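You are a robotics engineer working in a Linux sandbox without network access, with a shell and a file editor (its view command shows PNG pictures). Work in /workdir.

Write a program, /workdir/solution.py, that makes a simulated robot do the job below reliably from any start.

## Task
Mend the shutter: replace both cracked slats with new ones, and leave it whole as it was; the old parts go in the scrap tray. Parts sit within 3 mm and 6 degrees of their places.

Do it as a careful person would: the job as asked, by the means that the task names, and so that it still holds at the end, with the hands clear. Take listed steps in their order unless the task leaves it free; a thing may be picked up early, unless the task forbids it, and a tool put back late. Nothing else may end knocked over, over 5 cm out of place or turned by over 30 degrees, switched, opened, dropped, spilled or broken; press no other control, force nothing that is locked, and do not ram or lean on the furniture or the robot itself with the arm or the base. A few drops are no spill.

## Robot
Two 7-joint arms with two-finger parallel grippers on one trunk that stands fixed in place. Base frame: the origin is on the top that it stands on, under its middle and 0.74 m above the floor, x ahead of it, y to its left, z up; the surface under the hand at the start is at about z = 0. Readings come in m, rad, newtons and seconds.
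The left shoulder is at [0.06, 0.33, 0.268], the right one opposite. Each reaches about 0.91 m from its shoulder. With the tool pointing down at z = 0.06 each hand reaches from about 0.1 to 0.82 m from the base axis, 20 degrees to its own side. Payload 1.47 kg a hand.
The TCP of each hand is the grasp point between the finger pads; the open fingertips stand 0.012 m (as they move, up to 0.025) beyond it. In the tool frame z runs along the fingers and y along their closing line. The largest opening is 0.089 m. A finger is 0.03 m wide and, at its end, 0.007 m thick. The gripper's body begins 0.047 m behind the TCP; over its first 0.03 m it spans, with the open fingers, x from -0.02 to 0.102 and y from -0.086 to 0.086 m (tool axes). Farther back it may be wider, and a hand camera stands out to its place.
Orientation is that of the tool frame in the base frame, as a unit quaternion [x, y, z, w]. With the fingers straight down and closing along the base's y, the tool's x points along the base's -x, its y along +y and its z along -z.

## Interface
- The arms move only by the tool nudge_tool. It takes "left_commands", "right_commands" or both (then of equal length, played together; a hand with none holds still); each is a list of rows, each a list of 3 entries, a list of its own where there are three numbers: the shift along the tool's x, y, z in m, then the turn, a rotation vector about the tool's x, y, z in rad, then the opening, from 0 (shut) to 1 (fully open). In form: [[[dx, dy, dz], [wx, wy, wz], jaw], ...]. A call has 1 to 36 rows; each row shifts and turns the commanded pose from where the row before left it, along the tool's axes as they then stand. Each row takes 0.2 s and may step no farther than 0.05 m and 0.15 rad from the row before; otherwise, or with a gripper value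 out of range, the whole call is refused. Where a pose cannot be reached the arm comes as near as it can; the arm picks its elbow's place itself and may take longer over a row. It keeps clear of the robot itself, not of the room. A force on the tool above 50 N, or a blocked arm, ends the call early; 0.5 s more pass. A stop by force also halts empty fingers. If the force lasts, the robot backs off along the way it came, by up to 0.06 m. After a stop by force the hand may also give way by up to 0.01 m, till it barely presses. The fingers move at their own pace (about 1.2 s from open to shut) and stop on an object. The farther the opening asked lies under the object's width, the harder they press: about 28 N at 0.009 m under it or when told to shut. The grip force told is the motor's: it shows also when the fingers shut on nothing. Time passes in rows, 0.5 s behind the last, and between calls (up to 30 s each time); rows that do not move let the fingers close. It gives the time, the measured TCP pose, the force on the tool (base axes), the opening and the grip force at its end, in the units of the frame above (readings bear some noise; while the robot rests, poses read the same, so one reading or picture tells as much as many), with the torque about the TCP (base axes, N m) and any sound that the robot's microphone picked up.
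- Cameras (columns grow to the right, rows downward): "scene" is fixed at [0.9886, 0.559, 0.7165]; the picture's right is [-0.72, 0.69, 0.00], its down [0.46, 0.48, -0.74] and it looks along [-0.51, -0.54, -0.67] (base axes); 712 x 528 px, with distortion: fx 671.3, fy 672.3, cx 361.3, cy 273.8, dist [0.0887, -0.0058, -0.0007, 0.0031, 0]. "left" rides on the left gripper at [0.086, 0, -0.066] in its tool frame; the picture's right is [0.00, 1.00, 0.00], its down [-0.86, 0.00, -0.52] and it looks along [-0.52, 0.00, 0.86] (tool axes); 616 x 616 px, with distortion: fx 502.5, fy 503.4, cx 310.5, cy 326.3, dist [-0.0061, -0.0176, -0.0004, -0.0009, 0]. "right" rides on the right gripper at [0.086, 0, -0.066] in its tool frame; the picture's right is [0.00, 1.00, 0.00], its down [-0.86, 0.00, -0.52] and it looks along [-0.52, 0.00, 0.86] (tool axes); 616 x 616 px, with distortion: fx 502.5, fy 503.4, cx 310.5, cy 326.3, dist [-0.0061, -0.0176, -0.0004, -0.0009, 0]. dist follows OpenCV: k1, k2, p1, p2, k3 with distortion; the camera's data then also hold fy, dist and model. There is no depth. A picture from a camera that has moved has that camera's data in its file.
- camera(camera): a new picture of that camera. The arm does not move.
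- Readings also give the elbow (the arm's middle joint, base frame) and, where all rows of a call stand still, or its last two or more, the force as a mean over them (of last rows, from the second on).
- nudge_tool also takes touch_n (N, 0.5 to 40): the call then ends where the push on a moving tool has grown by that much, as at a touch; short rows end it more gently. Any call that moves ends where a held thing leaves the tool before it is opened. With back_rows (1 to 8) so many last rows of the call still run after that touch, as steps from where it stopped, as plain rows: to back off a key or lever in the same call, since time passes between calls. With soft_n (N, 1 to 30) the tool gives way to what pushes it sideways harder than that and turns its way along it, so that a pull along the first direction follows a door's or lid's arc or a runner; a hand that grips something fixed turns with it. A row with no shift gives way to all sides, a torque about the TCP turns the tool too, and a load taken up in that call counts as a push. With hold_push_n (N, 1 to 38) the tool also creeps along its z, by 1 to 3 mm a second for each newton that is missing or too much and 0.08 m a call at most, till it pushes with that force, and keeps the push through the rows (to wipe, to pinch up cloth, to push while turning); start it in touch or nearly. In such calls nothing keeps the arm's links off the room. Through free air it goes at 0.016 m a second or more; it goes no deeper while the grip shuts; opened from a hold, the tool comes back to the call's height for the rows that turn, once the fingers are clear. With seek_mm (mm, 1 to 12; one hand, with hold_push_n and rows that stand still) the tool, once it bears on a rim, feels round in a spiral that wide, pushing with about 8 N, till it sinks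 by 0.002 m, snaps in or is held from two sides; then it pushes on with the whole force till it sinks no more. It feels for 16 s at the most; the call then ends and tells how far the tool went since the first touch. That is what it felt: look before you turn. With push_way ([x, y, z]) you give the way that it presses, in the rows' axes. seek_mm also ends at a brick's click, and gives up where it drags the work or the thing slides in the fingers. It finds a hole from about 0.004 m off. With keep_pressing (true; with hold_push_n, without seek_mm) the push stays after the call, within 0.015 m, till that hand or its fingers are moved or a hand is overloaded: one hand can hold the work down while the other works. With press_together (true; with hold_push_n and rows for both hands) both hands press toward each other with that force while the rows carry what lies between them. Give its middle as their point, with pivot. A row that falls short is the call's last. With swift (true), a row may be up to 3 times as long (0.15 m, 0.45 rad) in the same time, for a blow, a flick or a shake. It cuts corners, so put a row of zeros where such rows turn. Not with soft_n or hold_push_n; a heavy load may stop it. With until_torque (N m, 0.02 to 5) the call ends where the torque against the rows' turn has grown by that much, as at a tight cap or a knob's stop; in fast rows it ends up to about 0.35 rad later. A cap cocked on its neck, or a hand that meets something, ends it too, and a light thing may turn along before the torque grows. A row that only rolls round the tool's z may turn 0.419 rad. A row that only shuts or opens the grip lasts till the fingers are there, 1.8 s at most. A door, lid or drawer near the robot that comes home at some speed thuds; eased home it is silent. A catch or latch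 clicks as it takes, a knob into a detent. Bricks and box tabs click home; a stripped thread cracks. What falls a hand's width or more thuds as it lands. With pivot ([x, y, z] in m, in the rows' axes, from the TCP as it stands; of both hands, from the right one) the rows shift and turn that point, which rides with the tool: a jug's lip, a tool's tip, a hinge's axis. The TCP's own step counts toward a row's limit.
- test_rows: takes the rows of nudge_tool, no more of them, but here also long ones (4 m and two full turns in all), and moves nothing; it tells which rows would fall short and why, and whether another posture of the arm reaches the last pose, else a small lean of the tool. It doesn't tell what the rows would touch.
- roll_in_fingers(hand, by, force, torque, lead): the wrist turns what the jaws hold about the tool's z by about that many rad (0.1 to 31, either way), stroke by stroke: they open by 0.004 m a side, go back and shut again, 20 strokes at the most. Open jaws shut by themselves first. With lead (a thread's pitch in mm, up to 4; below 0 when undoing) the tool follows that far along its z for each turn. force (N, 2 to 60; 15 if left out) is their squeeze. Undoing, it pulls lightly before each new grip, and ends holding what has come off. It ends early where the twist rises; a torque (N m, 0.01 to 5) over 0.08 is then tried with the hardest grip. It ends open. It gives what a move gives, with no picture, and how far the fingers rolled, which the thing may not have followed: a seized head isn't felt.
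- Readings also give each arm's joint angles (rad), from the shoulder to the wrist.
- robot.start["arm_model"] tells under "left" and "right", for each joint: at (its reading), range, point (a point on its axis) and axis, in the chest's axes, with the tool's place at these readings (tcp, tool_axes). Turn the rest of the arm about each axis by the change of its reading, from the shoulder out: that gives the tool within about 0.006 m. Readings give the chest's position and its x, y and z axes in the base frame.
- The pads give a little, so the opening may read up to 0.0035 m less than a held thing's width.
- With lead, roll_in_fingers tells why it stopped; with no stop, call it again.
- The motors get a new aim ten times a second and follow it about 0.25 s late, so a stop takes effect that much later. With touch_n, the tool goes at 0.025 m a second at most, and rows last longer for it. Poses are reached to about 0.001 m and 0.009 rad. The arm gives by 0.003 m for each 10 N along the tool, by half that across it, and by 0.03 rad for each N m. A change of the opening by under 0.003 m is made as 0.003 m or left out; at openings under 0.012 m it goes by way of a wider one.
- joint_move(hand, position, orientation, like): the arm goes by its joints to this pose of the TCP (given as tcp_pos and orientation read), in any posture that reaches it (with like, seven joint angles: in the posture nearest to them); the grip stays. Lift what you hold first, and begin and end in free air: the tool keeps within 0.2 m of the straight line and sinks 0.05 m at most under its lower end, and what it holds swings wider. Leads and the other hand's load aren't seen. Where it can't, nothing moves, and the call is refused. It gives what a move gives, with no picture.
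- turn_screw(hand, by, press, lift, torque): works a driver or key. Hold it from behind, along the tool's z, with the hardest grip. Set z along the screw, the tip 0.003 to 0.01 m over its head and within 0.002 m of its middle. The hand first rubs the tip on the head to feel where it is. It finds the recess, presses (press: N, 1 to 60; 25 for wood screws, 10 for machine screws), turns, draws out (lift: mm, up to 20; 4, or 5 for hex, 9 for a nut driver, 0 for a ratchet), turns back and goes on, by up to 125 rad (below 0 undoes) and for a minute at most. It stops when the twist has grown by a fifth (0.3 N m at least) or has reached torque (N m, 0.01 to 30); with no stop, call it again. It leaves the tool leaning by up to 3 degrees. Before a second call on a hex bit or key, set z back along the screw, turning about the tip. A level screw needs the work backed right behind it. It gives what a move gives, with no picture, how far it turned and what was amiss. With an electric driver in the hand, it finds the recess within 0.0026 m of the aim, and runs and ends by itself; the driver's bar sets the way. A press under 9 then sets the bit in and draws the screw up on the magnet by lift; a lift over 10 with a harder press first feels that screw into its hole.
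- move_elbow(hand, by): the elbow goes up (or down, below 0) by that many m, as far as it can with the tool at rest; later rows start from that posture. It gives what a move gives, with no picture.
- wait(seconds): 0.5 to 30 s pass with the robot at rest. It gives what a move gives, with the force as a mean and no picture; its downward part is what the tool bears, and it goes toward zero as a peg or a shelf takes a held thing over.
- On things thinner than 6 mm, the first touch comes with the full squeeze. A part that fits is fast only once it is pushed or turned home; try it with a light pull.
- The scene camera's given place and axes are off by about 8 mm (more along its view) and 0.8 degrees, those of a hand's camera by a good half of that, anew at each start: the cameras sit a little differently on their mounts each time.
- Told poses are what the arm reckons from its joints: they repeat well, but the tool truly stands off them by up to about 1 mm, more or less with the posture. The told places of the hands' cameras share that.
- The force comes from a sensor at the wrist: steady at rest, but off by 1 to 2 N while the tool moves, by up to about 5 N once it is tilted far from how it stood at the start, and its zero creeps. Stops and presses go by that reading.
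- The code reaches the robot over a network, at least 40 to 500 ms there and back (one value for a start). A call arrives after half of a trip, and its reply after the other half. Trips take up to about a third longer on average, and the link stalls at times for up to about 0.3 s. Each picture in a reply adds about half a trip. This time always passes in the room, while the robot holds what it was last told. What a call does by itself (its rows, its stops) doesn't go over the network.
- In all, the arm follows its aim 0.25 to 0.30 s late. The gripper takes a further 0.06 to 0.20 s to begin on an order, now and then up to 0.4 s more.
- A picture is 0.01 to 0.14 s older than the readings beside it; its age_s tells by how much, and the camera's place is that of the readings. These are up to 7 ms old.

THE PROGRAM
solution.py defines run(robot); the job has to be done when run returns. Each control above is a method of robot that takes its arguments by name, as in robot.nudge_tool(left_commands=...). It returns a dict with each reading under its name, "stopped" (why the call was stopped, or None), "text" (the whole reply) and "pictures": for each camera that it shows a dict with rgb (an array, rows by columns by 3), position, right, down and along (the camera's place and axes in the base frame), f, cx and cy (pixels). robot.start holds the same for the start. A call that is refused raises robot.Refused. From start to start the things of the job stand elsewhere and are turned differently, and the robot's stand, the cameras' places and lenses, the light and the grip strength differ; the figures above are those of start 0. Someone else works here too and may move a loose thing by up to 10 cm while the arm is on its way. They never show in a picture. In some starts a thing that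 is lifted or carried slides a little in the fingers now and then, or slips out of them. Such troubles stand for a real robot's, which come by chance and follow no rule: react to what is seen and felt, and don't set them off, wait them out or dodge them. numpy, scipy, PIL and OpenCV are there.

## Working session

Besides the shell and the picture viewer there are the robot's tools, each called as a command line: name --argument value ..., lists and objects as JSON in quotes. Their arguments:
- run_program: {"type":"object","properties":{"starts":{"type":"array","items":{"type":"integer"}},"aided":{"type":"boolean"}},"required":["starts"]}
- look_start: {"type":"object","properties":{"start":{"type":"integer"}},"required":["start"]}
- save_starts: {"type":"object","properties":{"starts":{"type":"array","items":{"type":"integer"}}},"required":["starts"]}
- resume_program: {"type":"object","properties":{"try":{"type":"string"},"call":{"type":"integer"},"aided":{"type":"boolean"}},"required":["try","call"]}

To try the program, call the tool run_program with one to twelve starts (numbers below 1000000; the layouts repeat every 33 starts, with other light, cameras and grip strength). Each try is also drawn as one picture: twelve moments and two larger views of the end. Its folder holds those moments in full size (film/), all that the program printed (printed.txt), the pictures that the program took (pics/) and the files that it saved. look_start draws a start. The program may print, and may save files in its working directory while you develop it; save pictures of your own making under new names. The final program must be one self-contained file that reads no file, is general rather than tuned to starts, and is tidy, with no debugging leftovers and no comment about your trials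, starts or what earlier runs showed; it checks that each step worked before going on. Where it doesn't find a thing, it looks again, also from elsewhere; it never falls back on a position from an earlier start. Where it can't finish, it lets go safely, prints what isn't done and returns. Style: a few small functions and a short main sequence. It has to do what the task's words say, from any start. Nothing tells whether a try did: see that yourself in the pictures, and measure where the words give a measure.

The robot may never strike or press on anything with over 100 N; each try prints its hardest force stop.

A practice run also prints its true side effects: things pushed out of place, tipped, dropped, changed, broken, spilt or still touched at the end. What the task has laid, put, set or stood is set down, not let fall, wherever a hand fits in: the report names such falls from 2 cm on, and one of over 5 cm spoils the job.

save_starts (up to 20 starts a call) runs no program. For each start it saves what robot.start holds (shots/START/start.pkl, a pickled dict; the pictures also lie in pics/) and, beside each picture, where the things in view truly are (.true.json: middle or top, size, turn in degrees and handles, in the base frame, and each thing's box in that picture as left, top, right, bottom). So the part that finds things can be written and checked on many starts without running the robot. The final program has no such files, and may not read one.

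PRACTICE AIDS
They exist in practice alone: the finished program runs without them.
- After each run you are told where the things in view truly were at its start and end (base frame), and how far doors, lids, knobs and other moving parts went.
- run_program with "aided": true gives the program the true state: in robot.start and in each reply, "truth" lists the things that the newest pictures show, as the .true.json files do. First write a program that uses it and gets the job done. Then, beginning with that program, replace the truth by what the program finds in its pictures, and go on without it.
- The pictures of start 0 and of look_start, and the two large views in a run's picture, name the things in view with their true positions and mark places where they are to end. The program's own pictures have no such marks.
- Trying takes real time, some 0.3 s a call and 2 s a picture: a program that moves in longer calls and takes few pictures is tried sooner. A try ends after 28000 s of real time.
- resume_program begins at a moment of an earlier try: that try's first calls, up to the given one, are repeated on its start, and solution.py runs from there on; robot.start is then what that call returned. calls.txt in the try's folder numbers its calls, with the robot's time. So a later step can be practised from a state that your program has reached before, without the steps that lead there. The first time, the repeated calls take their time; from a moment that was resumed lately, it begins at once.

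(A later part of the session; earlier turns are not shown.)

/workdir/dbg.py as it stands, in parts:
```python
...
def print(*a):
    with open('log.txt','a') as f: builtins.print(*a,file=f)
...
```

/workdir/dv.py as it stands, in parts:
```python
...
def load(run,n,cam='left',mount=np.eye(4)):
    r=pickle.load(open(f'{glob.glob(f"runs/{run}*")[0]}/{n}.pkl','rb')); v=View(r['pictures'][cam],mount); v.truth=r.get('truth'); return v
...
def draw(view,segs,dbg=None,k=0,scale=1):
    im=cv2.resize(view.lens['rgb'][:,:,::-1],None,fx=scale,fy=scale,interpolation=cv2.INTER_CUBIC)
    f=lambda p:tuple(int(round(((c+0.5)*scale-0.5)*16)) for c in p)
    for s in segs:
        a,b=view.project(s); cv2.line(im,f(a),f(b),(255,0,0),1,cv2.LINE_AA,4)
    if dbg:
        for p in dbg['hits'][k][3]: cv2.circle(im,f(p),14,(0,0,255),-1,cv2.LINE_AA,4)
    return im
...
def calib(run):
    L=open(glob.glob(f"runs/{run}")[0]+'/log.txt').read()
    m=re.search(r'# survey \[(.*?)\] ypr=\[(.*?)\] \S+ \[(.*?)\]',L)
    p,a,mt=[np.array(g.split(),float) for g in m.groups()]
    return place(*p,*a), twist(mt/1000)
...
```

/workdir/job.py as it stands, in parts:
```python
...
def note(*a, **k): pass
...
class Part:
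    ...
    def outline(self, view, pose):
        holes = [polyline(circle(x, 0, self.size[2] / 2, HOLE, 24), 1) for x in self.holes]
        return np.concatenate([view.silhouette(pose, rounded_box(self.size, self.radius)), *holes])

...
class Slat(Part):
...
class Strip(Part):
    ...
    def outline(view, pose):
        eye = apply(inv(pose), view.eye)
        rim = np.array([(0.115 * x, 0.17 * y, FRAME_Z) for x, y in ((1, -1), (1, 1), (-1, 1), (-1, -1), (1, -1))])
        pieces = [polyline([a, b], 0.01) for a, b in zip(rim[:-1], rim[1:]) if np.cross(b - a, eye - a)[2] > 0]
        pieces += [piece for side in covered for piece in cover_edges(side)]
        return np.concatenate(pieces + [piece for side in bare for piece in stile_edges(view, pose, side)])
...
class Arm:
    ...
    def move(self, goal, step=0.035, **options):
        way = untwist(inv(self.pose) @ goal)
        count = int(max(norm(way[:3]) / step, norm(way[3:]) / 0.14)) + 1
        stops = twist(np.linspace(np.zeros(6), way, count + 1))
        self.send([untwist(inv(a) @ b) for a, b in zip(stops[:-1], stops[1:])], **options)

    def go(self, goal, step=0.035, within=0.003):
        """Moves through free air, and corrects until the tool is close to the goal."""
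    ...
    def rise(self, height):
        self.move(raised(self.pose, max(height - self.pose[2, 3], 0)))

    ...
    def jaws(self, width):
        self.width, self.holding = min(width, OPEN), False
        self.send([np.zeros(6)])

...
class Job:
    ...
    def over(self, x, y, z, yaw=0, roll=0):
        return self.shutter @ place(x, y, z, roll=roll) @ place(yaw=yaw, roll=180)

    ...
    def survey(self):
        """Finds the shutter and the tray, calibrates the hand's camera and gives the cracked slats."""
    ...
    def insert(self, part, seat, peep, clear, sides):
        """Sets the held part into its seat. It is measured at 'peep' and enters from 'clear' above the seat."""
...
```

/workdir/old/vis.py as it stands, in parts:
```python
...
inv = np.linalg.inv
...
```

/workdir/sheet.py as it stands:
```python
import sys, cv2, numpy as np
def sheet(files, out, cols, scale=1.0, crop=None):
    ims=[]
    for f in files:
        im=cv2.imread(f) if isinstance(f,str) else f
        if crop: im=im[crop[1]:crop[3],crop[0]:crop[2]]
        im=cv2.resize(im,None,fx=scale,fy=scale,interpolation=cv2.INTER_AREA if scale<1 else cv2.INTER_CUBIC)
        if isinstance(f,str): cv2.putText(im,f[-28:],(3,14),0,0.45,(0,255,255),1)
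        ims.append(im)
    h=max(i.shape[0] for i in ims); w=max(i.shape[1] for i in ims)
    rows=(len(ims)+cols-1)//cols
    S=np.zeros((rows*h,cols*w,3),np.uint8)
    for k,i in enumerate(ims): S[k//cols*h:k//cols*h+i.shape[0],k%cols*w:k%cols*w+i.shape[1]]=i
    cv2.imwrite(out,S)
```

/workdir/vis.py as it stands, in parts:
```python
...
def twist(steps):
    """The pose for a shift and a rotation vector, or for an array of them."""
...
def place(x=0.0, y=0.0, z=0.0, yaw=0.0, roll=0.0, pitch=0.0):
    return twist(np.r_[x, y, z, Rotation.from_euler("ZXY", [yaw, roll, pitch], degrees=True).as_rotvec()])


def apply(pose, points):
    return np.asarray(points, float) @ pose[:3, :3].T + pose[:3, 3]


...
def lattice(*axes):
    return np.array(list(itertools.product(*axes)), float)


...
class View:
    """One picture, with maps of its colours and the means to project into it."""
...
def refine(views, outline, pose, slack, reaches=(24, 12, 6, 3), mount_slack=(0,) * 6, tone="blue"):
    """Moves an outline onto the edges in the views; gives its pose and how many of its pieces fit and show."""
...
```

```bash
cd /workdir && ./lg 014_start6 . 150 | sed -n '/^ 77/,/^ 84/p;/^10[5-9] /p;/^11[01] /p;/^13[5-9] /p;/^14[0-2] /p;/^160/,/^166/p'; ./ev 014_start7 | grep -v regrasp
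```

```text
 77 l t=140 recover>search>scan>look_at>go p=[0.5103,-0.1009,0.2039] f=[0.0,-0.6,0.5] o=0.0888 
 78 PIC left recover>search>scan>look_at>look
 # scan [0.495 -0.1417 0.013 ] ypr=[-12.01 -86.78 -13.83] 1.693
 # plan 4.881 [-0. 23.2 22. 90. -0. -0. ] 0.042
 79 l t=146 scrap_slat>fetch>go p=[0.5135,-0.1472,0.1163] f=[0.0,-0.2,0.0] o=0.0424 
 80 l t=147 scrap_slat>fetch>go p=[0.5148,-0.1426,0.0612] f=[0.3,-0.3,-0.4] o=0.0424 
 81 l t=148 scrap_slat>fetch>go p=[0.5146,-0.1445,0.0617] f=[0.2,-0.1,-0.3] o=0.0424 
 82 l t=149 scrap_slat>fetch>go p=[0.514,-0.1438,0.0612] f=[0.0,-0.2,-0.2] o=0.0424 
 83 l t=151 scrap_slat>fetch p=[0.5141,-0.1443,0.06] f=[-0.3,-0.1,0.8] o=0.0424 STOP TOUCH
 # TROUBLE the fingers met something
 84 l t=152 recover>free_hands>let_go>jaws p=[0.5139,-0.1448,0.0601] f=[0.0,-1.8,-0.3] o=0.054 
105 l t=184 recover>search>scan>look_at>go p=[0.5084,-0.0984,0.205] f=[0.0,-0.5,0.1] o=0.0884 
106 PIC left recover>search>scan>look_at>look
107 l t=190 scrap_slat>fetch>go p=[0.5028,-0.1497,0.1159] f=[0.2,-0.1,-0.2] o=0.0456 
108 l t=192 scrap_slat>fetch>go p=[0.5027,-0.1506,0.0614] f=[0.2,0.0,0.2] o=0.0456 
109 l t=194 scrap_slat>fetch p=[0.5032,-0.1511,0.0365] f=[0.3,-0.2,0.2] o=0.0456 
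110 l t=196 scrap_slat>fetch>close_on>grip>jaws p=[0.5032,-0.1511,0.0371] f=[0.2,0.0,0.5] o=0.0359 
111 l t=198 scrap_slat>fetch>lift>back p=[0.503,-0.1505,0.0939] f=[0.3,-0.3,-0.3] o=0.0359 
135 l t=250 recover>search>scan>look_at>go p=[0.5096,-0.1016,0.2049] f=[0.3,-0.3,0.1] o=0.0888 
136 PIC left recover>search>scan>look_at>look
137 l t=256 scrap_slat>fetch>go p=[0.5231,-0.1712,0.1161] f=[0.9,-0.3,0.8] o=0.0521 
138 l t=258 scrap_slat>fetch>go p=[0.522,-0.1704,0.0584] f=[0.1,-0.2,0.0] o=0.0521 
139 l t=259 scrap_slat>fetch>go p=[0.5228,-0.1717,0.0595] f=[0.4,-0.3,0.2] o=0.0517 
140 l t=261 scrap_slat>fetch p=[0.5226,-0.1716,0.036] f=[-0.1,0.4,3.0] o=0.0521 
141 l t=267 scrap_slat>fetch>close_on>grip>jaws p=[0.5225,-0.1722,0.0379] f=[0.4,-0.9,4.0] o=0.0389 
142 l t=270 scrap_slat>fetch>lift>back p=[0.5225,-0.1705,0.0905] f=[0.2,-0.2,-1.1] o=0.0389 
160 l t=312 scrap_slat>go p=[0.5164,-0.1491,0.101] f=[0.0,-0.6,0.4] o=0.0067 thud 
 TRUE cracked slat [0.495,-0.169,0.073] yaw -94.0 tilt 125 [0.053,0.092]
161 PIC left scrap_slat>look
 # held [-1.3 1.24 -0.2 -0.02 2.5 0.34] 0.879
 # tray [0.4956 -0.2488 -0.0001] ypr=[0.17 0.06 0.01] 0.000
162 l t=316 scrap_slat>sight_tray>go p=[0.379,-0.106,0.1392] f=[0.0,-0.6,0.1] o=0.0067 
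 TRUE cracked slat [0.364,-0.131,0.111] yaw -77.0 tilt 125 [0.092,0.13]
163 PIC left scrap_slat>sight_tray>look
 # tray [0.3754 -0.2011 0. ] ypr=[16.17 0. 0. ] 0.000
164 l t=319 scrap_slat>sight_tray>go p=[0.1985,-0.1476,0.2002] f=[0.7,-0.4,0.6] o=0.0067 
 TRUE cracked slat [0.203,-0.177,0.172] yaw -38.0 tilt 125 [0.153,0.192]
 TRUE shutter leaflet [0.173,-0.038,0.133] yaw 77.0 tilt 0 [0.0,0.265]
165 PIC left scrap_slat>sight_tray>look
 # tray [0.2568 -0.223 0. ] ypr=[56.17 0. 0. ] 0.000
 # TROUBLE the scrap tray is not to be seen
166 l t=321 scrap_slat>fetch>lift>back p=[0.1928,-0.1444,0.2102] f=[0.8,-0.3,0.8] o=0.0067 
== 014_start7
 # plan -1.600 [0. -0. 0. 0. -0. -0.] 0.023
 DROP fit_slat>insert>go 8 of 9
 82 l t=130 fit_slat>insert>go p=[0.4961,0.1041,0.1179] f=[-1.0,1.9,1.9] o=0.0 STOP the held thing left the tool
 TRUE shutter slat [0.484,0.076,0.05] yaw -90.0 tilt 180 [0.046,0.053]
 # TROUBLE the part slipped out of the fingers
 TRUE shutter slat [0.484,0.076,0.05] yaw -90.0 tilt 180 [0.046,0.053]
 # scan [0.4864 0.0753 0.0464] ypr=[-158.92 -84.47 -158.45] 0.656
 # plan 2.400 [0. 22.2 22. 90. -0. -0. ] 0.052
 # handed [2.87 -0.11 2.21 -0.31 0.02 -0.24] 0.838
 DROP fit_slat>insert>go 5 of 12
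113 l t=187 fit_slat>insert>go p=[0.4892,0.0971,0.1456] f=[-0.5,1.5,0.9] o=0.0 STOP the held thing left the tool
 TRUE shutter slat [0.493,0.048,0.048] yaw -37.0 tilt 180 [0.045,0.052]
 # TROUBLE the part slipped out of the fingers
 TRUE shutter slat [0.493,0.048,0.048] yaw -37.0 tilt 180 [0.045,0.052]
 # scan [0.4934 0.0475 0.0463] ypr=[37.45 88.07 15.69] 0.906
123 l t=204 fit_slat>fetch>drag>go p=[0.49,0.0487,0.1405] f=[0.2,-0.3,0.0] o=0.0 
124 l t=205 fit_slat>fetch>drag>go p=[0.4906,0.0492,0.0959] f=[0.2,-0.2,0.2] o=0.0 
125 l t=207 fit_slat>fetch>drag p=[0.4897,0.05,0.0767] f=[0.1,-0.2,0.7] o=0.0 STOP TOUCH
126 l t=210 fit_slat>fetch>drag p=[0.471,0.0637,0.0765] f=[2.0,-1.3,3.6] o=0.0 
127 l t=211 fit_slat>fetch>drag>rise p=[0.4694,0.065,0.1482] f=[0.1,0.0,0.0] o=0.0 
 # TROUBLE the fingers have no room round the part
 TRUE shutter slat [0.482,0.055,0.048] yaw -40.0 tilt 180 [0.045,0.052]
 # scan [0.4918 0.0658 0.0468] ypr=[-149.45 -88.11 160.68] 0.800
 # plan 3.300 [-0. 24.3 22. 90. 0. 0. ] 0.052
 # handed [0.99 -0.12 -1.62 -0.01 -1.76 -0.05] 0.683
 # in [-0.2851 -0.7071 18.3069 -1.6907 6.6954 2.9108]
 # in [-1.095 -0.1687 17.7876 1.0536 6.847 5.9193]
 # in [-1.0106 -0.4213 17.634 0.4505 2.6854 -3.8223]
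 # in [-0.9476 -0.178 16.7893 -5.5602 4.0608 1.379 ]
 # in [-0.5432 -0.2479 17.8123 -2.5309 0.3919 2.7612]
 # in [-0.4822 -0.2936 16.7465 -4.6032 -10.7973 0.3022]
 # TROUBLE the part does not enter its seat
 TRUE shutter slat [0.487,0.086,0.094] yaw 76.0 tilt 55 [0.067,0.12]
 # in [-0.4819 0.0169 6.5456 -1.5401 7.4864 -3.8865]
 # plan -1.600 [0. 0. 0. -0. -0. -0.] 0.023
 # in [0.2632 -0.0746 3.9659 -5.0466 0.5306 -0.2751]
 # plan -1.600 [-0. 0. 1.3 -0. -0. 0. ] 0.040
 # in [0.0722 0.442 1.6054 -1.7531 -3.3573 -0.1944]
 # plan -1.207 [0. 0. 1.3 0. 0. -0. ] 0.040
 # in [-0.1529 -1.241 9.8622 -7.4708 1.9523 -3.5524]
 # in [0.0734 -0.0951 1.0872 -1.6986 -3.9995 -1.6719]
```

```bash
cd /workdir && python - <<'EOF'
from dv import *
from sheet import sheet
ims=[load('014_start6',n).lens['rgb'][:,:,::-1] for n in sorted(f.split('/')[-1][:-4] for f in glob.glob('runs/014_start6/p*.pkl') if f[-7:-4].isdigit() and int(f[-7:-4]) in (74,76,78,131,133,161,163,165))]
print(len(ims)); sheet(ims[:6],'v/h.png',3,0.65)
EOF
```

```text
6
```

View /workdir/v/h.png

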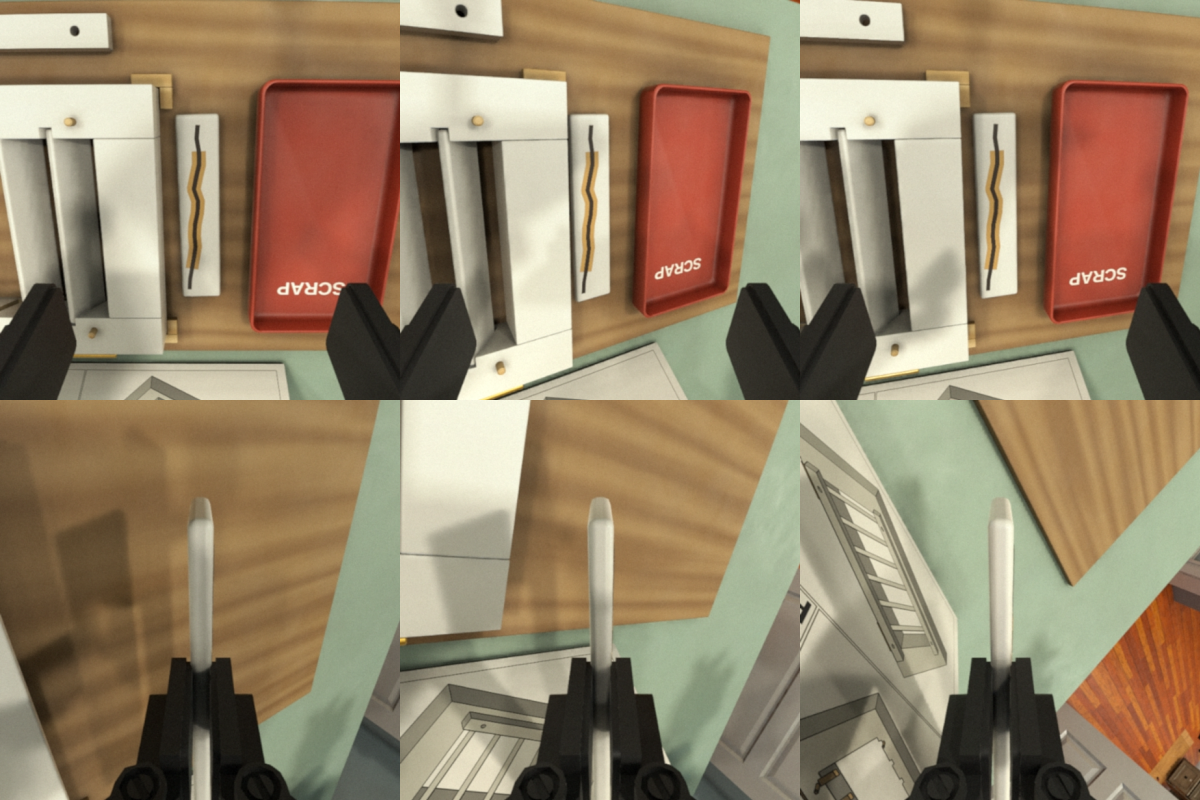

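```bash
cd /workdir && ./lg 014_start7 . 150 | awk '/handed \[0.99/{f=1} f{print} /TROUBLE the part does not/{c=1} c&&/# in/{exit}' | grep -E '#|TRUE shutter slat|PIC|TOUCH' | head -70
```

```text
 # handed [0.99 -0.12 -1.62 -0.01 -1.76 -0.05] 0.683
 TRUE shutter slat [0.462,0.075,0.078] yaw 86.0 tilt 55 [0.059,0.098]
161 PIC left fit_slat>insert>look
 # shutter [0.4856 0.06 -0.002 ] ypr=[-0.02 0.01 -0.29] 0.993
 # held [-14. 0.23 2.5 -0.03 1.86 -0.08] 1.000
 TRUE shutter slat [0.483,0.073,0.077] yaw 89.0 tilt 55 [0.06,0.095]
 TRUE shutter slat [0.484,0.065,0.064] yaw 90.0 tilt 55 [0.047,0.081]
167 l t=276 fit_slat>insert p=[0.5186,0.0619,0.0607] f=[-1.0,2.3,1.5] o=0.0072 STOP TOUCH
 TRUE shutter slat [0.484,0.053,0.049] yaw 72.0 tilt 55 [0.019,0.078]
 # in [-0.2851 -0.7071 18.3069 -1.6907 6.6954 2.9108]
 TRUE shutter slat [0.483,0.079,0.082] yaw 72.0 tilt 55 [0.054,0.111]
 TRUE shutter slat [0.476,0.077,0.082] yaw 73.0 tilt 55 [0.054,0.111]
170 PIC left fit_slat>insert>look
 # shutter [0.4852 0.0599 -0.0024] ypr=[-0.06 0. -0.26] 0.970
 # held [-2.78 0.08 -1.83 -0.1 1.9 0.02] 0.852
 TRUE shutter slat [0.486,0.078,0.084] yaw 75.0 tilt 55 [0.057,0.11]
 TRUE shutter slat [0.486,0.07,0.072] yaw 75.0 tilt 55 [0.045,0.099]
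176 l t=286 fit_slat>insert p=[0.5194,0.0635,0.0621] f=[-0.9,1.5,1.7] o=0.0067 STOP TOUCH
 # in [-1.095 -0.1687 17.7876 1.0536 6.847 5.9193]
 TRUE shutter slat [0.478,0.079,0.084] yaw 74.0 tilt 55 [0.056,0.111]
179 PIC left fit_slat>insert>look
 # shutter [0.4856 0.0598 -0.0022] ypr=[-0.06 0.01 -0.27] 0.970
 # held [0.08 -0.17 -0.19 -0.04 0.2 -0.07] 0.880
185 l t=296 fit_slat>insert p=[0.5203,0.0633,0.0628] f=[-1.5,1.9,2.3] o=0.0067 STOP TOUCH
 # in [-1.0106 -0.4213 17.634 0.4505 2.6854 -3.8223]
188 PIC left fit_slat>insert>look
 # shutter [0.4861 0.0595 -0.0027] ypr=[-0.08 0.04 -0.26] 0.976
 # held [-0.37 0.31 -1.16 -0.06 -0.19 0.08] 0.846
194 l t=305 fit_slat>insert p=[0.5207,0.0626,0.0627] f=[-2.8,2.6,1.5] o=0.0067 STOP TOUCH
 # in [-0.9476 -0.178 16.7893 -5.5602 4.0608 1.379 ]
197 PIC left fit_slat>insert>look
 # shutter [0.4867 0.0592 -0.0022] ypr=[-0.19 0.02 -0.27] 0.970
 # held [-0.02 0.07 0.59 0.16 -0.3 0.05] 0.846
203 l t=315 fit_slat>insert p=[0.521,0.0629,0.0632] f=[-2.5,2.1,1.6] o=0.0067 STOP TOUCH
 TRUE shutter slat [0.486,0.054,0.051] yaw 73.0 tilt 55 [0.023,0.079]
 # in [-0.5432 -0.2479 17.8123 -2.5309 0.3919 2.7612]
206 PIC left fit_slat>insert>look
 # shutter [0.4866 0.0592 -0.0021] ypr=[-0.18 0.02 -0.26] 0.982
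 # held [0.66 -0.28 2.1 0.02 1.75 -0.08] 0.875
212 l t=324 fit_slat>insert p=[0.5201,0.0627,0.0613] f=[-0.8,-0.1,1.6] o=0.0067 STOP TOUCH
 # in [-0.4822 -0.2936 16.7465 -4.6032 -10.7973 0.3022]
 # TROUBLE the part does not enter its seat
 TRUE shutter slat [0.487,0.086,0.094] yaw 76.0 tilt 55 [0.067,0.12]
216 PIC left fit_slat>insert>look
 # shutter [0.4865 0.0603 -0.0023] ypr=[-0.22 0.04 -0.25] 0.970
 # held [0.82 0.13 4.24 -0.12 3.66 -0.06] 0.955
 TRUE shutter slat [0.486,0.076,0.08] yaw 82.0 tilt 55 [0.058,0.102]
 TRUE shutter slat [0.486,0.066,0.068] yaw 83.0 tilt 55 [0.046,0.09]
220 l t=333 fit_slat>insert p=[0.5183,0.0558,0.0509] f=[-0.5,1.7,1.4] o=0.0067 STOP TOUCH
 TRUE shutter slat [0.485,0.045,0.036] yaw 82.0 tilt 55 [0.014,0.058]
 # in [-0.4819 0.0169 6.5456 -1.5401 7.4864 -3.8865]
```

```bash
cd /workdir && ls runs/014_start6 | grep -v pkl; sed -n '82,85p' runs/014_start6/calls.txt | cut -c1-420; ./lg 014_start4 'fetch>lift|close_on' 130 | tail -4; grep -h "STOP TOUCH" runs/01[34]_*/log.txt | awk '{print $4}' | sort | uniq -c
```

```text
calls.txt
film
film.png
log.txt
pics
printed.txt
solution.py
82 147.2 s nudge_tool
83 148.3 s nudge_tool
84 149.4 s nudge_tool
85 150.8 s nudge_tool
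188 l t=287 fit_slat>fetch>lift>back p=[0.4939,0.0892,0.1081] f=[0.4,1.6,-2.3] o=0.007 
192 l t=290 fit_slat>fetch>lift>back p=[0.4947,0.0827,0.1053] f=[0.0,0.9,-1.4] o=0.007 
195 l t=292 fit_slat>fetch>lift>back p=[0.4957,0.0858,0.1072] f=[-0.2,-0.3,-0.3] o=0.0067 
198 l t=294 fit_slat>fetch>lift>back p=[0.4965,0.0854,0.1077] f=[0.2,-0.5,-0.2] o=0.007 
      2 fit_slat>fetch>drag
     17 fit_slat>insert
     11 fit_slat>press
     17 fit_strip>insert
     19 fit_strip>press
      2 free_hands>let_go
      1 recover>free_hands>let_go
     14 remove_strip>fetch>pull
     14 remove_strip>put_down
      1 scrap_slat>fetch
      1 scrap_slat>fetch>drag
      1 scrap_slat>fetch>pull
      1 scrap_slat>fetch>regrasp
     12 scrap_slat>put_down
```

```bash
cd /workdir && grep -B3 -A4 -h "scrap_slat>fetch>pull p=.*TOUCH" runs/01[34]_*/log.txt | cut -c1-150; ./lg 014_start4 . 140 | sed -n '/^179/,/^186/p' | grep -v 'TRUE shutter slat'; ./lg 014_start6 . 140 | sed -n '/^ 83/,/^ 86/p;/^ 95/,/^ 98/p'
```

```text
 58 l t=90 scrap_slat>fetch>pull>go p=[0.5043, 0.0687, 0.0698] f=[-0.8, 2.0, 1.8] o=0.0228  
 59 l t=91 scrap_slat>fetch>pull>go p=[0.5054, 0.0698, 0.0712] f=[-1.0, 2.1, 1.8] o=0.0228  
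 60 l t=92 scrap_slat>fetch>pull>go p=[0.5045, 0.0691, 0.0708] f=[-1.0, 2.0, 1.9] o=0.0228  
 61 l t=94 scrap_slat>fetch>pull p=[0.5052, 0.0541, 0.0471] f=[-0.9, 1.9, 1.9] o=0.0228  STOP TOUCH
 62 l t=95 scrap_slat>fetch>pull>close_on>grip>jaws p=[0.5052, 0.0535, 0.0475] f=[-1.0, 0.4, 3.3] o=0.0072  
 63 l t=97 scrap_slat>fetch>pull>back p=[0.5051, 0.0604, 0.0571] f=[-1.2, 0.8, 1.8] o=0.0067  
      TRUE cracked slat [0.485, 0.047, 0.039] yaw 90.0 tilt 55 [0.022, 0.056]
 64 l t=100 scrap_slat>fetch>pull>lift>back p=[0.5045, 0.0915, 0.1001] f=[-1.1, 2.2, 1.5] o=0.0067  
179 l t=274 fit_slat>fetch>go p=[0.5049,0.0818,0.1164] f=[0.2,-0.3,-0.2] o=0.0226 
180 l t=275 fit_slat>fetch>go p=[0.5076,0.0551,0.0683] f=[0.4,-0.4,0.6] o=0.0226 
181 l t=277 fit_slat>fetch>go p=[0.5047,0.0543,0.0676] f=[-0.3,0.0,0.0] o=0.0226 
182 l t=278 fit_slat>fetch>go p=[0.5063,0.0552,0.0676] f=[-0.1,-0.2,0.2] o=0.0226 
183 l t=280 fit_slat>fetch p=[0.5051,0.0432,0.0463] f=[0.0,0.2,0.1] o=0.0226 
184 l t=281 fit_slat>fetch>close_on>grip>jaws p=[0.5052,0.041,0.0477] f=[-0.2,-2.7,1.8] o=0.0081 
185 l t=284 fit_slat>fetch>lift>back p=[0.5075,0.0695,0.0986] f=[6.9,-7.3,-6.9] o=0.0078 
 TRUE shutter frame [0.496,0.027,0.063] yaw 98.0 tilt 16 [0.009,0.118]
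186 l t=285 fit_slat>insert>go p=[0.4967,0.0809,0.0983] f=[7.4,-5.8,-5.4] o=0.007 
 83 l t=151 scrap_slat>fetch p=[0.5141,-0.1443,0.06] f=[-0.3,-0.1,0.8] o=0.0424 STOP TOUCH
 # TROUBLE the fingers met something
 84 l t=152 recover>free_hands>let_go>jaws p=[0.5139,-0.1448,0.0601] f=[0.0,-1.8,-0.3] o=0.054 
 85 l t=154 recover>free_hands>let_go>back p=[0.5135,-0.1451,0.0894] f=[0.0,-0.3,-0.1] o=0.0544 
 86 l t=155 recover>free_hands>let_go>rise p=[0.5134,-0.145,0.1501] f=[-0.1,0.0,-0.1] o=0.0544 
 95 l t=169 scrap_slat>fetch>drag p=[0.4952,-0.1382,0.0411] f=[0.3,0.0,0.9] o=0.0 STOP TOUCH
 96 l t=173 scrap_slat>fetch>drag p=[0.4941,-0.1223,0.0411] f=[5.3,-14.2,0.0] o=0.0 
 TRUE cracked slat [0.496,-0.129,0.013] yaw 91.0 tilt 0 [0.01,0.017]
 97 l t=175 scrap_slat>fetch>drag>rise p=[0.4954,-0.1144,0.1458] f=[0.7,-0.3,-0.2] o=0.0 
 TRUE cracked slat [0.485,-0.155,0.014] yaw 99.0 tilt 0 [0.01,0.017]
 TRUE scrap tray [0.495,-0.253,0.023] yaw 89.0 tilt 0 [0.01,0.035]
 # TROUBLE the fingers have no room round the part
 98 l t=176 recover>free_hands>let_go>jaws p=[0.4956,-0.1144,0.1456] f=[0.3,-0.2,-0.1] o=0.012 
```

```bash
cd /workdir && cat > solution.py <<'EOF'
import sys; sys.path.insert(0,'/workdir')
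import job, dbg
from vis import *
job.note=dbg.note; job.dump=dbg.dump
def run(robot):
    j=job.Job(dbg.Spy(robot)); j.survey(); a=j.arm
    for width in (0,0.042):
        a.width=width
        a.go(j.over(0,-0.2-width/2,0.15)); a.jaws(width)
        for z in (0.066,0.063,0.06,0.057,0.054,0.051,0.048,0.044,0.04,0.037):
            a.go(j.over(0,-0.188-width/2,z))
            a.move(j.over(0,-0.172-width/2,z),0.001,touch_n=1.5)
            p=apply(inv(j.shutter),a.pose[:3,3])
            dbg.note('probe',width,'toolz',(p[2]-0.046)*1000,'thick',(-0.17-p[1]-width/2)*1000)
            a.move(j.over(0,-0.188-width/2,z))
        a.rise(0.15)
EOF
```

```text
(no output)
```

run_program --starts '[6]' --aided true

```text
start 6: the program ran to its end; ended at 123 s after 76 calls; force stops 0; side effects: none; picture: runs/015_start6/film.png
truly, at the start (base frame, m): shutter slat middle [0.485, -0.04, 0.03], turned 90.0 degrees; shutter slat middle [0.485, 0.0, 0.03], turned 90.0 degrees; shutter slat middle [0.495, 0.33, 0.032], turned -174.0 degrees; shutter slat middle [0.495, 0.39, 0.032], turned -174.0 degrees; shutter slat middle [0.485, 0.12, 0.03], turned 90.0 degrees; shutter slat middle [0.485, 0.16, 0.03], turned 90.0 degrees; cover strip middle [0.574, 0.06, 0.053], turned 90.0 degrees; cover strip middle [0.396, 0.06, 0.053], turned 90.0 degrees; cracked slat middle [0.485, 0.04, 0.03], turned 90.0 degrees; cracked slat middle [0.485, 0.08, 0.03], turned 90.0 degrees; scrap tray top [0.495, -0.25, 0.014], turned 90.0 degrees; shutter leaflet middle [0.229, -0.023, 0.133], turned 90.0 degrees; shutter frame middle [0.483, 0.06, 0.033], turned 90.0 degrees; shutter work board middle [0.505, 0.06, 0.014], turned 90.0 degrees; scrap tray middle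 [0.495, -0.25, 0.023], turned 90.0 degrees
truly, at the end (base frame, m): shutter slat middle [0.485, -0.04, 0.029], turned 90.0 degrees; shutter slat middle [0.485, 0.0, 0.029], turned 90.0 degrees; shutter slat middle [0.495, 0.33, 0.032], turned -174.0 degrees; shutter slat middle [0.495, 0.39, 0.032], turned -174.0 degrees; shutter slat middle [0.485, 0.12, 0.029], turned 90.0 degrees; shutter slat middle [0.485, 0.16, 0.029], turned 90.0 degrees; cover strip middle [0.574, 0.06, 0.053], turned 90.0 degrees; cover strip middle [0.396, 0.061, 0.053], turned 90.0 degrees; cracked slat middle [0.485, 0.04, 0.029], turned 90.0 degrees; cracked slat middle [0.485, 0.08, 0.029], turned 90.0 degrees; scrap tray top [0.495, -0.25, 0.014], turned 90.0 degrees; scrap tray middle [0.495, -0.25, 0.023], turned 90.0 degrees; shutter frame middle [0.482, 0.061, 0.033], turned 90.0 degrees; shutter work board middle [0.505, 0.06, 0.014], turned 90.0 degrees; shutter leaflet middle [0.229, -0.023, 0.133], turned 90.0 degrees
```

```bash
cd /workdir && ./lg '015*' 'probe|survey \[|TRUE'
```

```text
== 015_start6
 # survey [0.4845 0.0612 0.0001] ypr=[0.1 0.06 0. ] 1.000 [0.1739 0.2439 0.5376 3.8987 -0.4534 -0.1731]
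 # probe 0 toolz 20.142 thick 7.719
 # probe 0 toolz 16.349 thick 14.223
 # probe 0 toolz 13.648 thick 13.925
 # probe 0 toolz 11.348 thick 14.028
 # probe 0 toolz 8.449 thick 14.331
 # probe 0 toolz 5.548 thick 13.835
 # probe 0 toolz 2.248 thick 13.638
 # probe 0 toolz -2.252 thick 13.543
 # probe 0 toolz -5.752 thick 13.647
 # probe 0 toolz -8.452 thick 13.850
 # probe 0.042 toolz 20.264 thick 7.617
 # probe 0.042 toolz 17.465 thick 7.721
 # probe 0.042 toolz 13.772 thick 14.525
 # probe 0.042 toolz 11.072 thick 14.528
 # probe 0.042 toolz 7.372 thick 14.632
 # probe 0.042 toolz 5.172 thick 14.635
 # probe 0.042 toolz 2.072 thick 14.538
 # probe 0.042 toolz -1.828 thick 14.542
 # probe 0.042 toolz -6.328 thick 14.547
 # probe 0.042 toolz -9.028 thick 14.551
```

```bash
cd /workdir && cat > t7.py <<'EOF'
from dv import *
import job, sys, time
from sheet import sheet
run='014_start7'
sh,mount=calib(run)
ims=[]
for n in ('p161','p170','p179','p216'):
    r=pickle.load(open(f'runs/{run}/{n}.pkl','rb')); v=View(r['pictures']['left'],mount); L=r['last']
    tool=twist(np.r_[L['left_tcp_pos'],Rotation.from_quat(L['left_orientation']).as_rotvec()])
    part=job.Slat(); res=[]; t=time.time()
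    for x,pitch in lattice((0,0.008,-0.008,0.016,-0.016),(0,9,-9,18,-18)):
        g=tool@place(z=0.014,pitch=pitch)@place(z=-0.014)@inv(part.grasp)@place(x)
        p,c,w=refine([v],part.outline,g,(0.004,0.001,0.004,0.01,0.06,0.01))
        res.append((c,w,x,pitch,p))
    res.sort(key=lambda r:-r[0]); print(n,time.time()-t,[ (t['centre'],t['yaw']) for t in r['truth'] if t['name']=='shutter slat' and t['centre'][2]>0.05])
    for c,w,x,pitch,p in res[:5]: print('  ',c,w,x,pitch,p[:3,3],Rotation.from_matrix(p[:3,:3]).as_euler('ZXY',degrees=True))
    ims.append(draw(v,apply(res[0][4],part.outline(v,res[0][4])))[:,150:470])
sheet(ims,'v/h.png',4,1.0)
EOF
python t7.py
```

```text
p161 1.7059872150421143 [([0.462, 0.075, 0.078], 86.0)]
   26 26 -0.008 0.0 [0.4635 0.076  0.0787] [ -0.0446 -35.0907   1.6992]
   26 36 -0.008 18.0 [0.4654 0.0675 0.0669] [  0.1762 -34.8289 -15.4179]
   26 26 -0.016 0.0 [0.4634 0.0757 0.0783] [ -0.0456 -35.091    1.4368]
   24 27 0.0 9.0 [0.4639 0.073  0.0744] [ -0.0093 -34.838   -5.7154]
   24 24 -0.008 -9.0 [0.4642 0.0778 0.0815] [  0.0591 -35.103    4.7874]
p170 1.6927266120910645 [([0.476, 0.077, 0.082], 73.0)]
   22 22 -0.008 -9.0 [0.477  0.0777 0.0822] [ -0.0339 -35.0878   8.8768]
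   22 22 -0.008 -18.0 [0.4781 0.0794 0.0846] [  0.0068 -35.0587  11.4897]
   22 23 -0.016 -9.0 [0.4766 0.0771 0.0812] [ -0.003  -35.0944   7.9325]
   22 34 -0.016 18.0 [0.478  0.0643 0.0631] [  0.1283 -34.7369 -18.1454]
   22 22 -0.016 -18.0 [0.4781 0.0793 0.0845] [  0.0413 -35.059   11.3668]
p179 1.6194984912872314 [([0.478, 0.079, 0.084], 74.0)]
   23 23 -0.008 -9.0 [0.4791 0.0792 0.0832] [ -0.3877 -34.9063   7.1394]
   23 23 -0.008 -18.0 [0.4802 0.081  0.0859] [ -0.3738 -34.8782  10.0198]
   23 28 -0.016 9.0 [0.4784 0.07   0.07  ] [ -0.2362 -34.5353 -12.0665]
   23 34 -0.016 18.0 [0.4804 0.0658 0.0639] [ -0.1731 -34.4373 -19.622 ]
   23 23 -0.016 -18.0 [0.4801 0.081  0.0858] [ -0.3933 -34.8828   9.8897]
p216 1.6252684593200684 [([0.479, 0.077, 0.083], 76.0)]
   23 23 0.0 -18.0 [0.4814 0.0799 0.0856] [ -0.6455 -35.3379  10.2714]
   23 23 -0.008 -18.0 [0.481  0.0795 0.0847] [ -0.7353 -35.3329   9.0986]
   23 23 -0.016 -18.0 [0.481  0.0794 0.0847] [ -0.7122 -35.3365   9.0222]
   22 22 0.0 -9.0 [0.4803 0.0782 0.0829] [ -0.7046 -35.3441   7.276 ]
   22 22 -0.008 -9.0 [0.48   0.0776 0.0821] [ -0.6913 -35.3509   6.4324]
```

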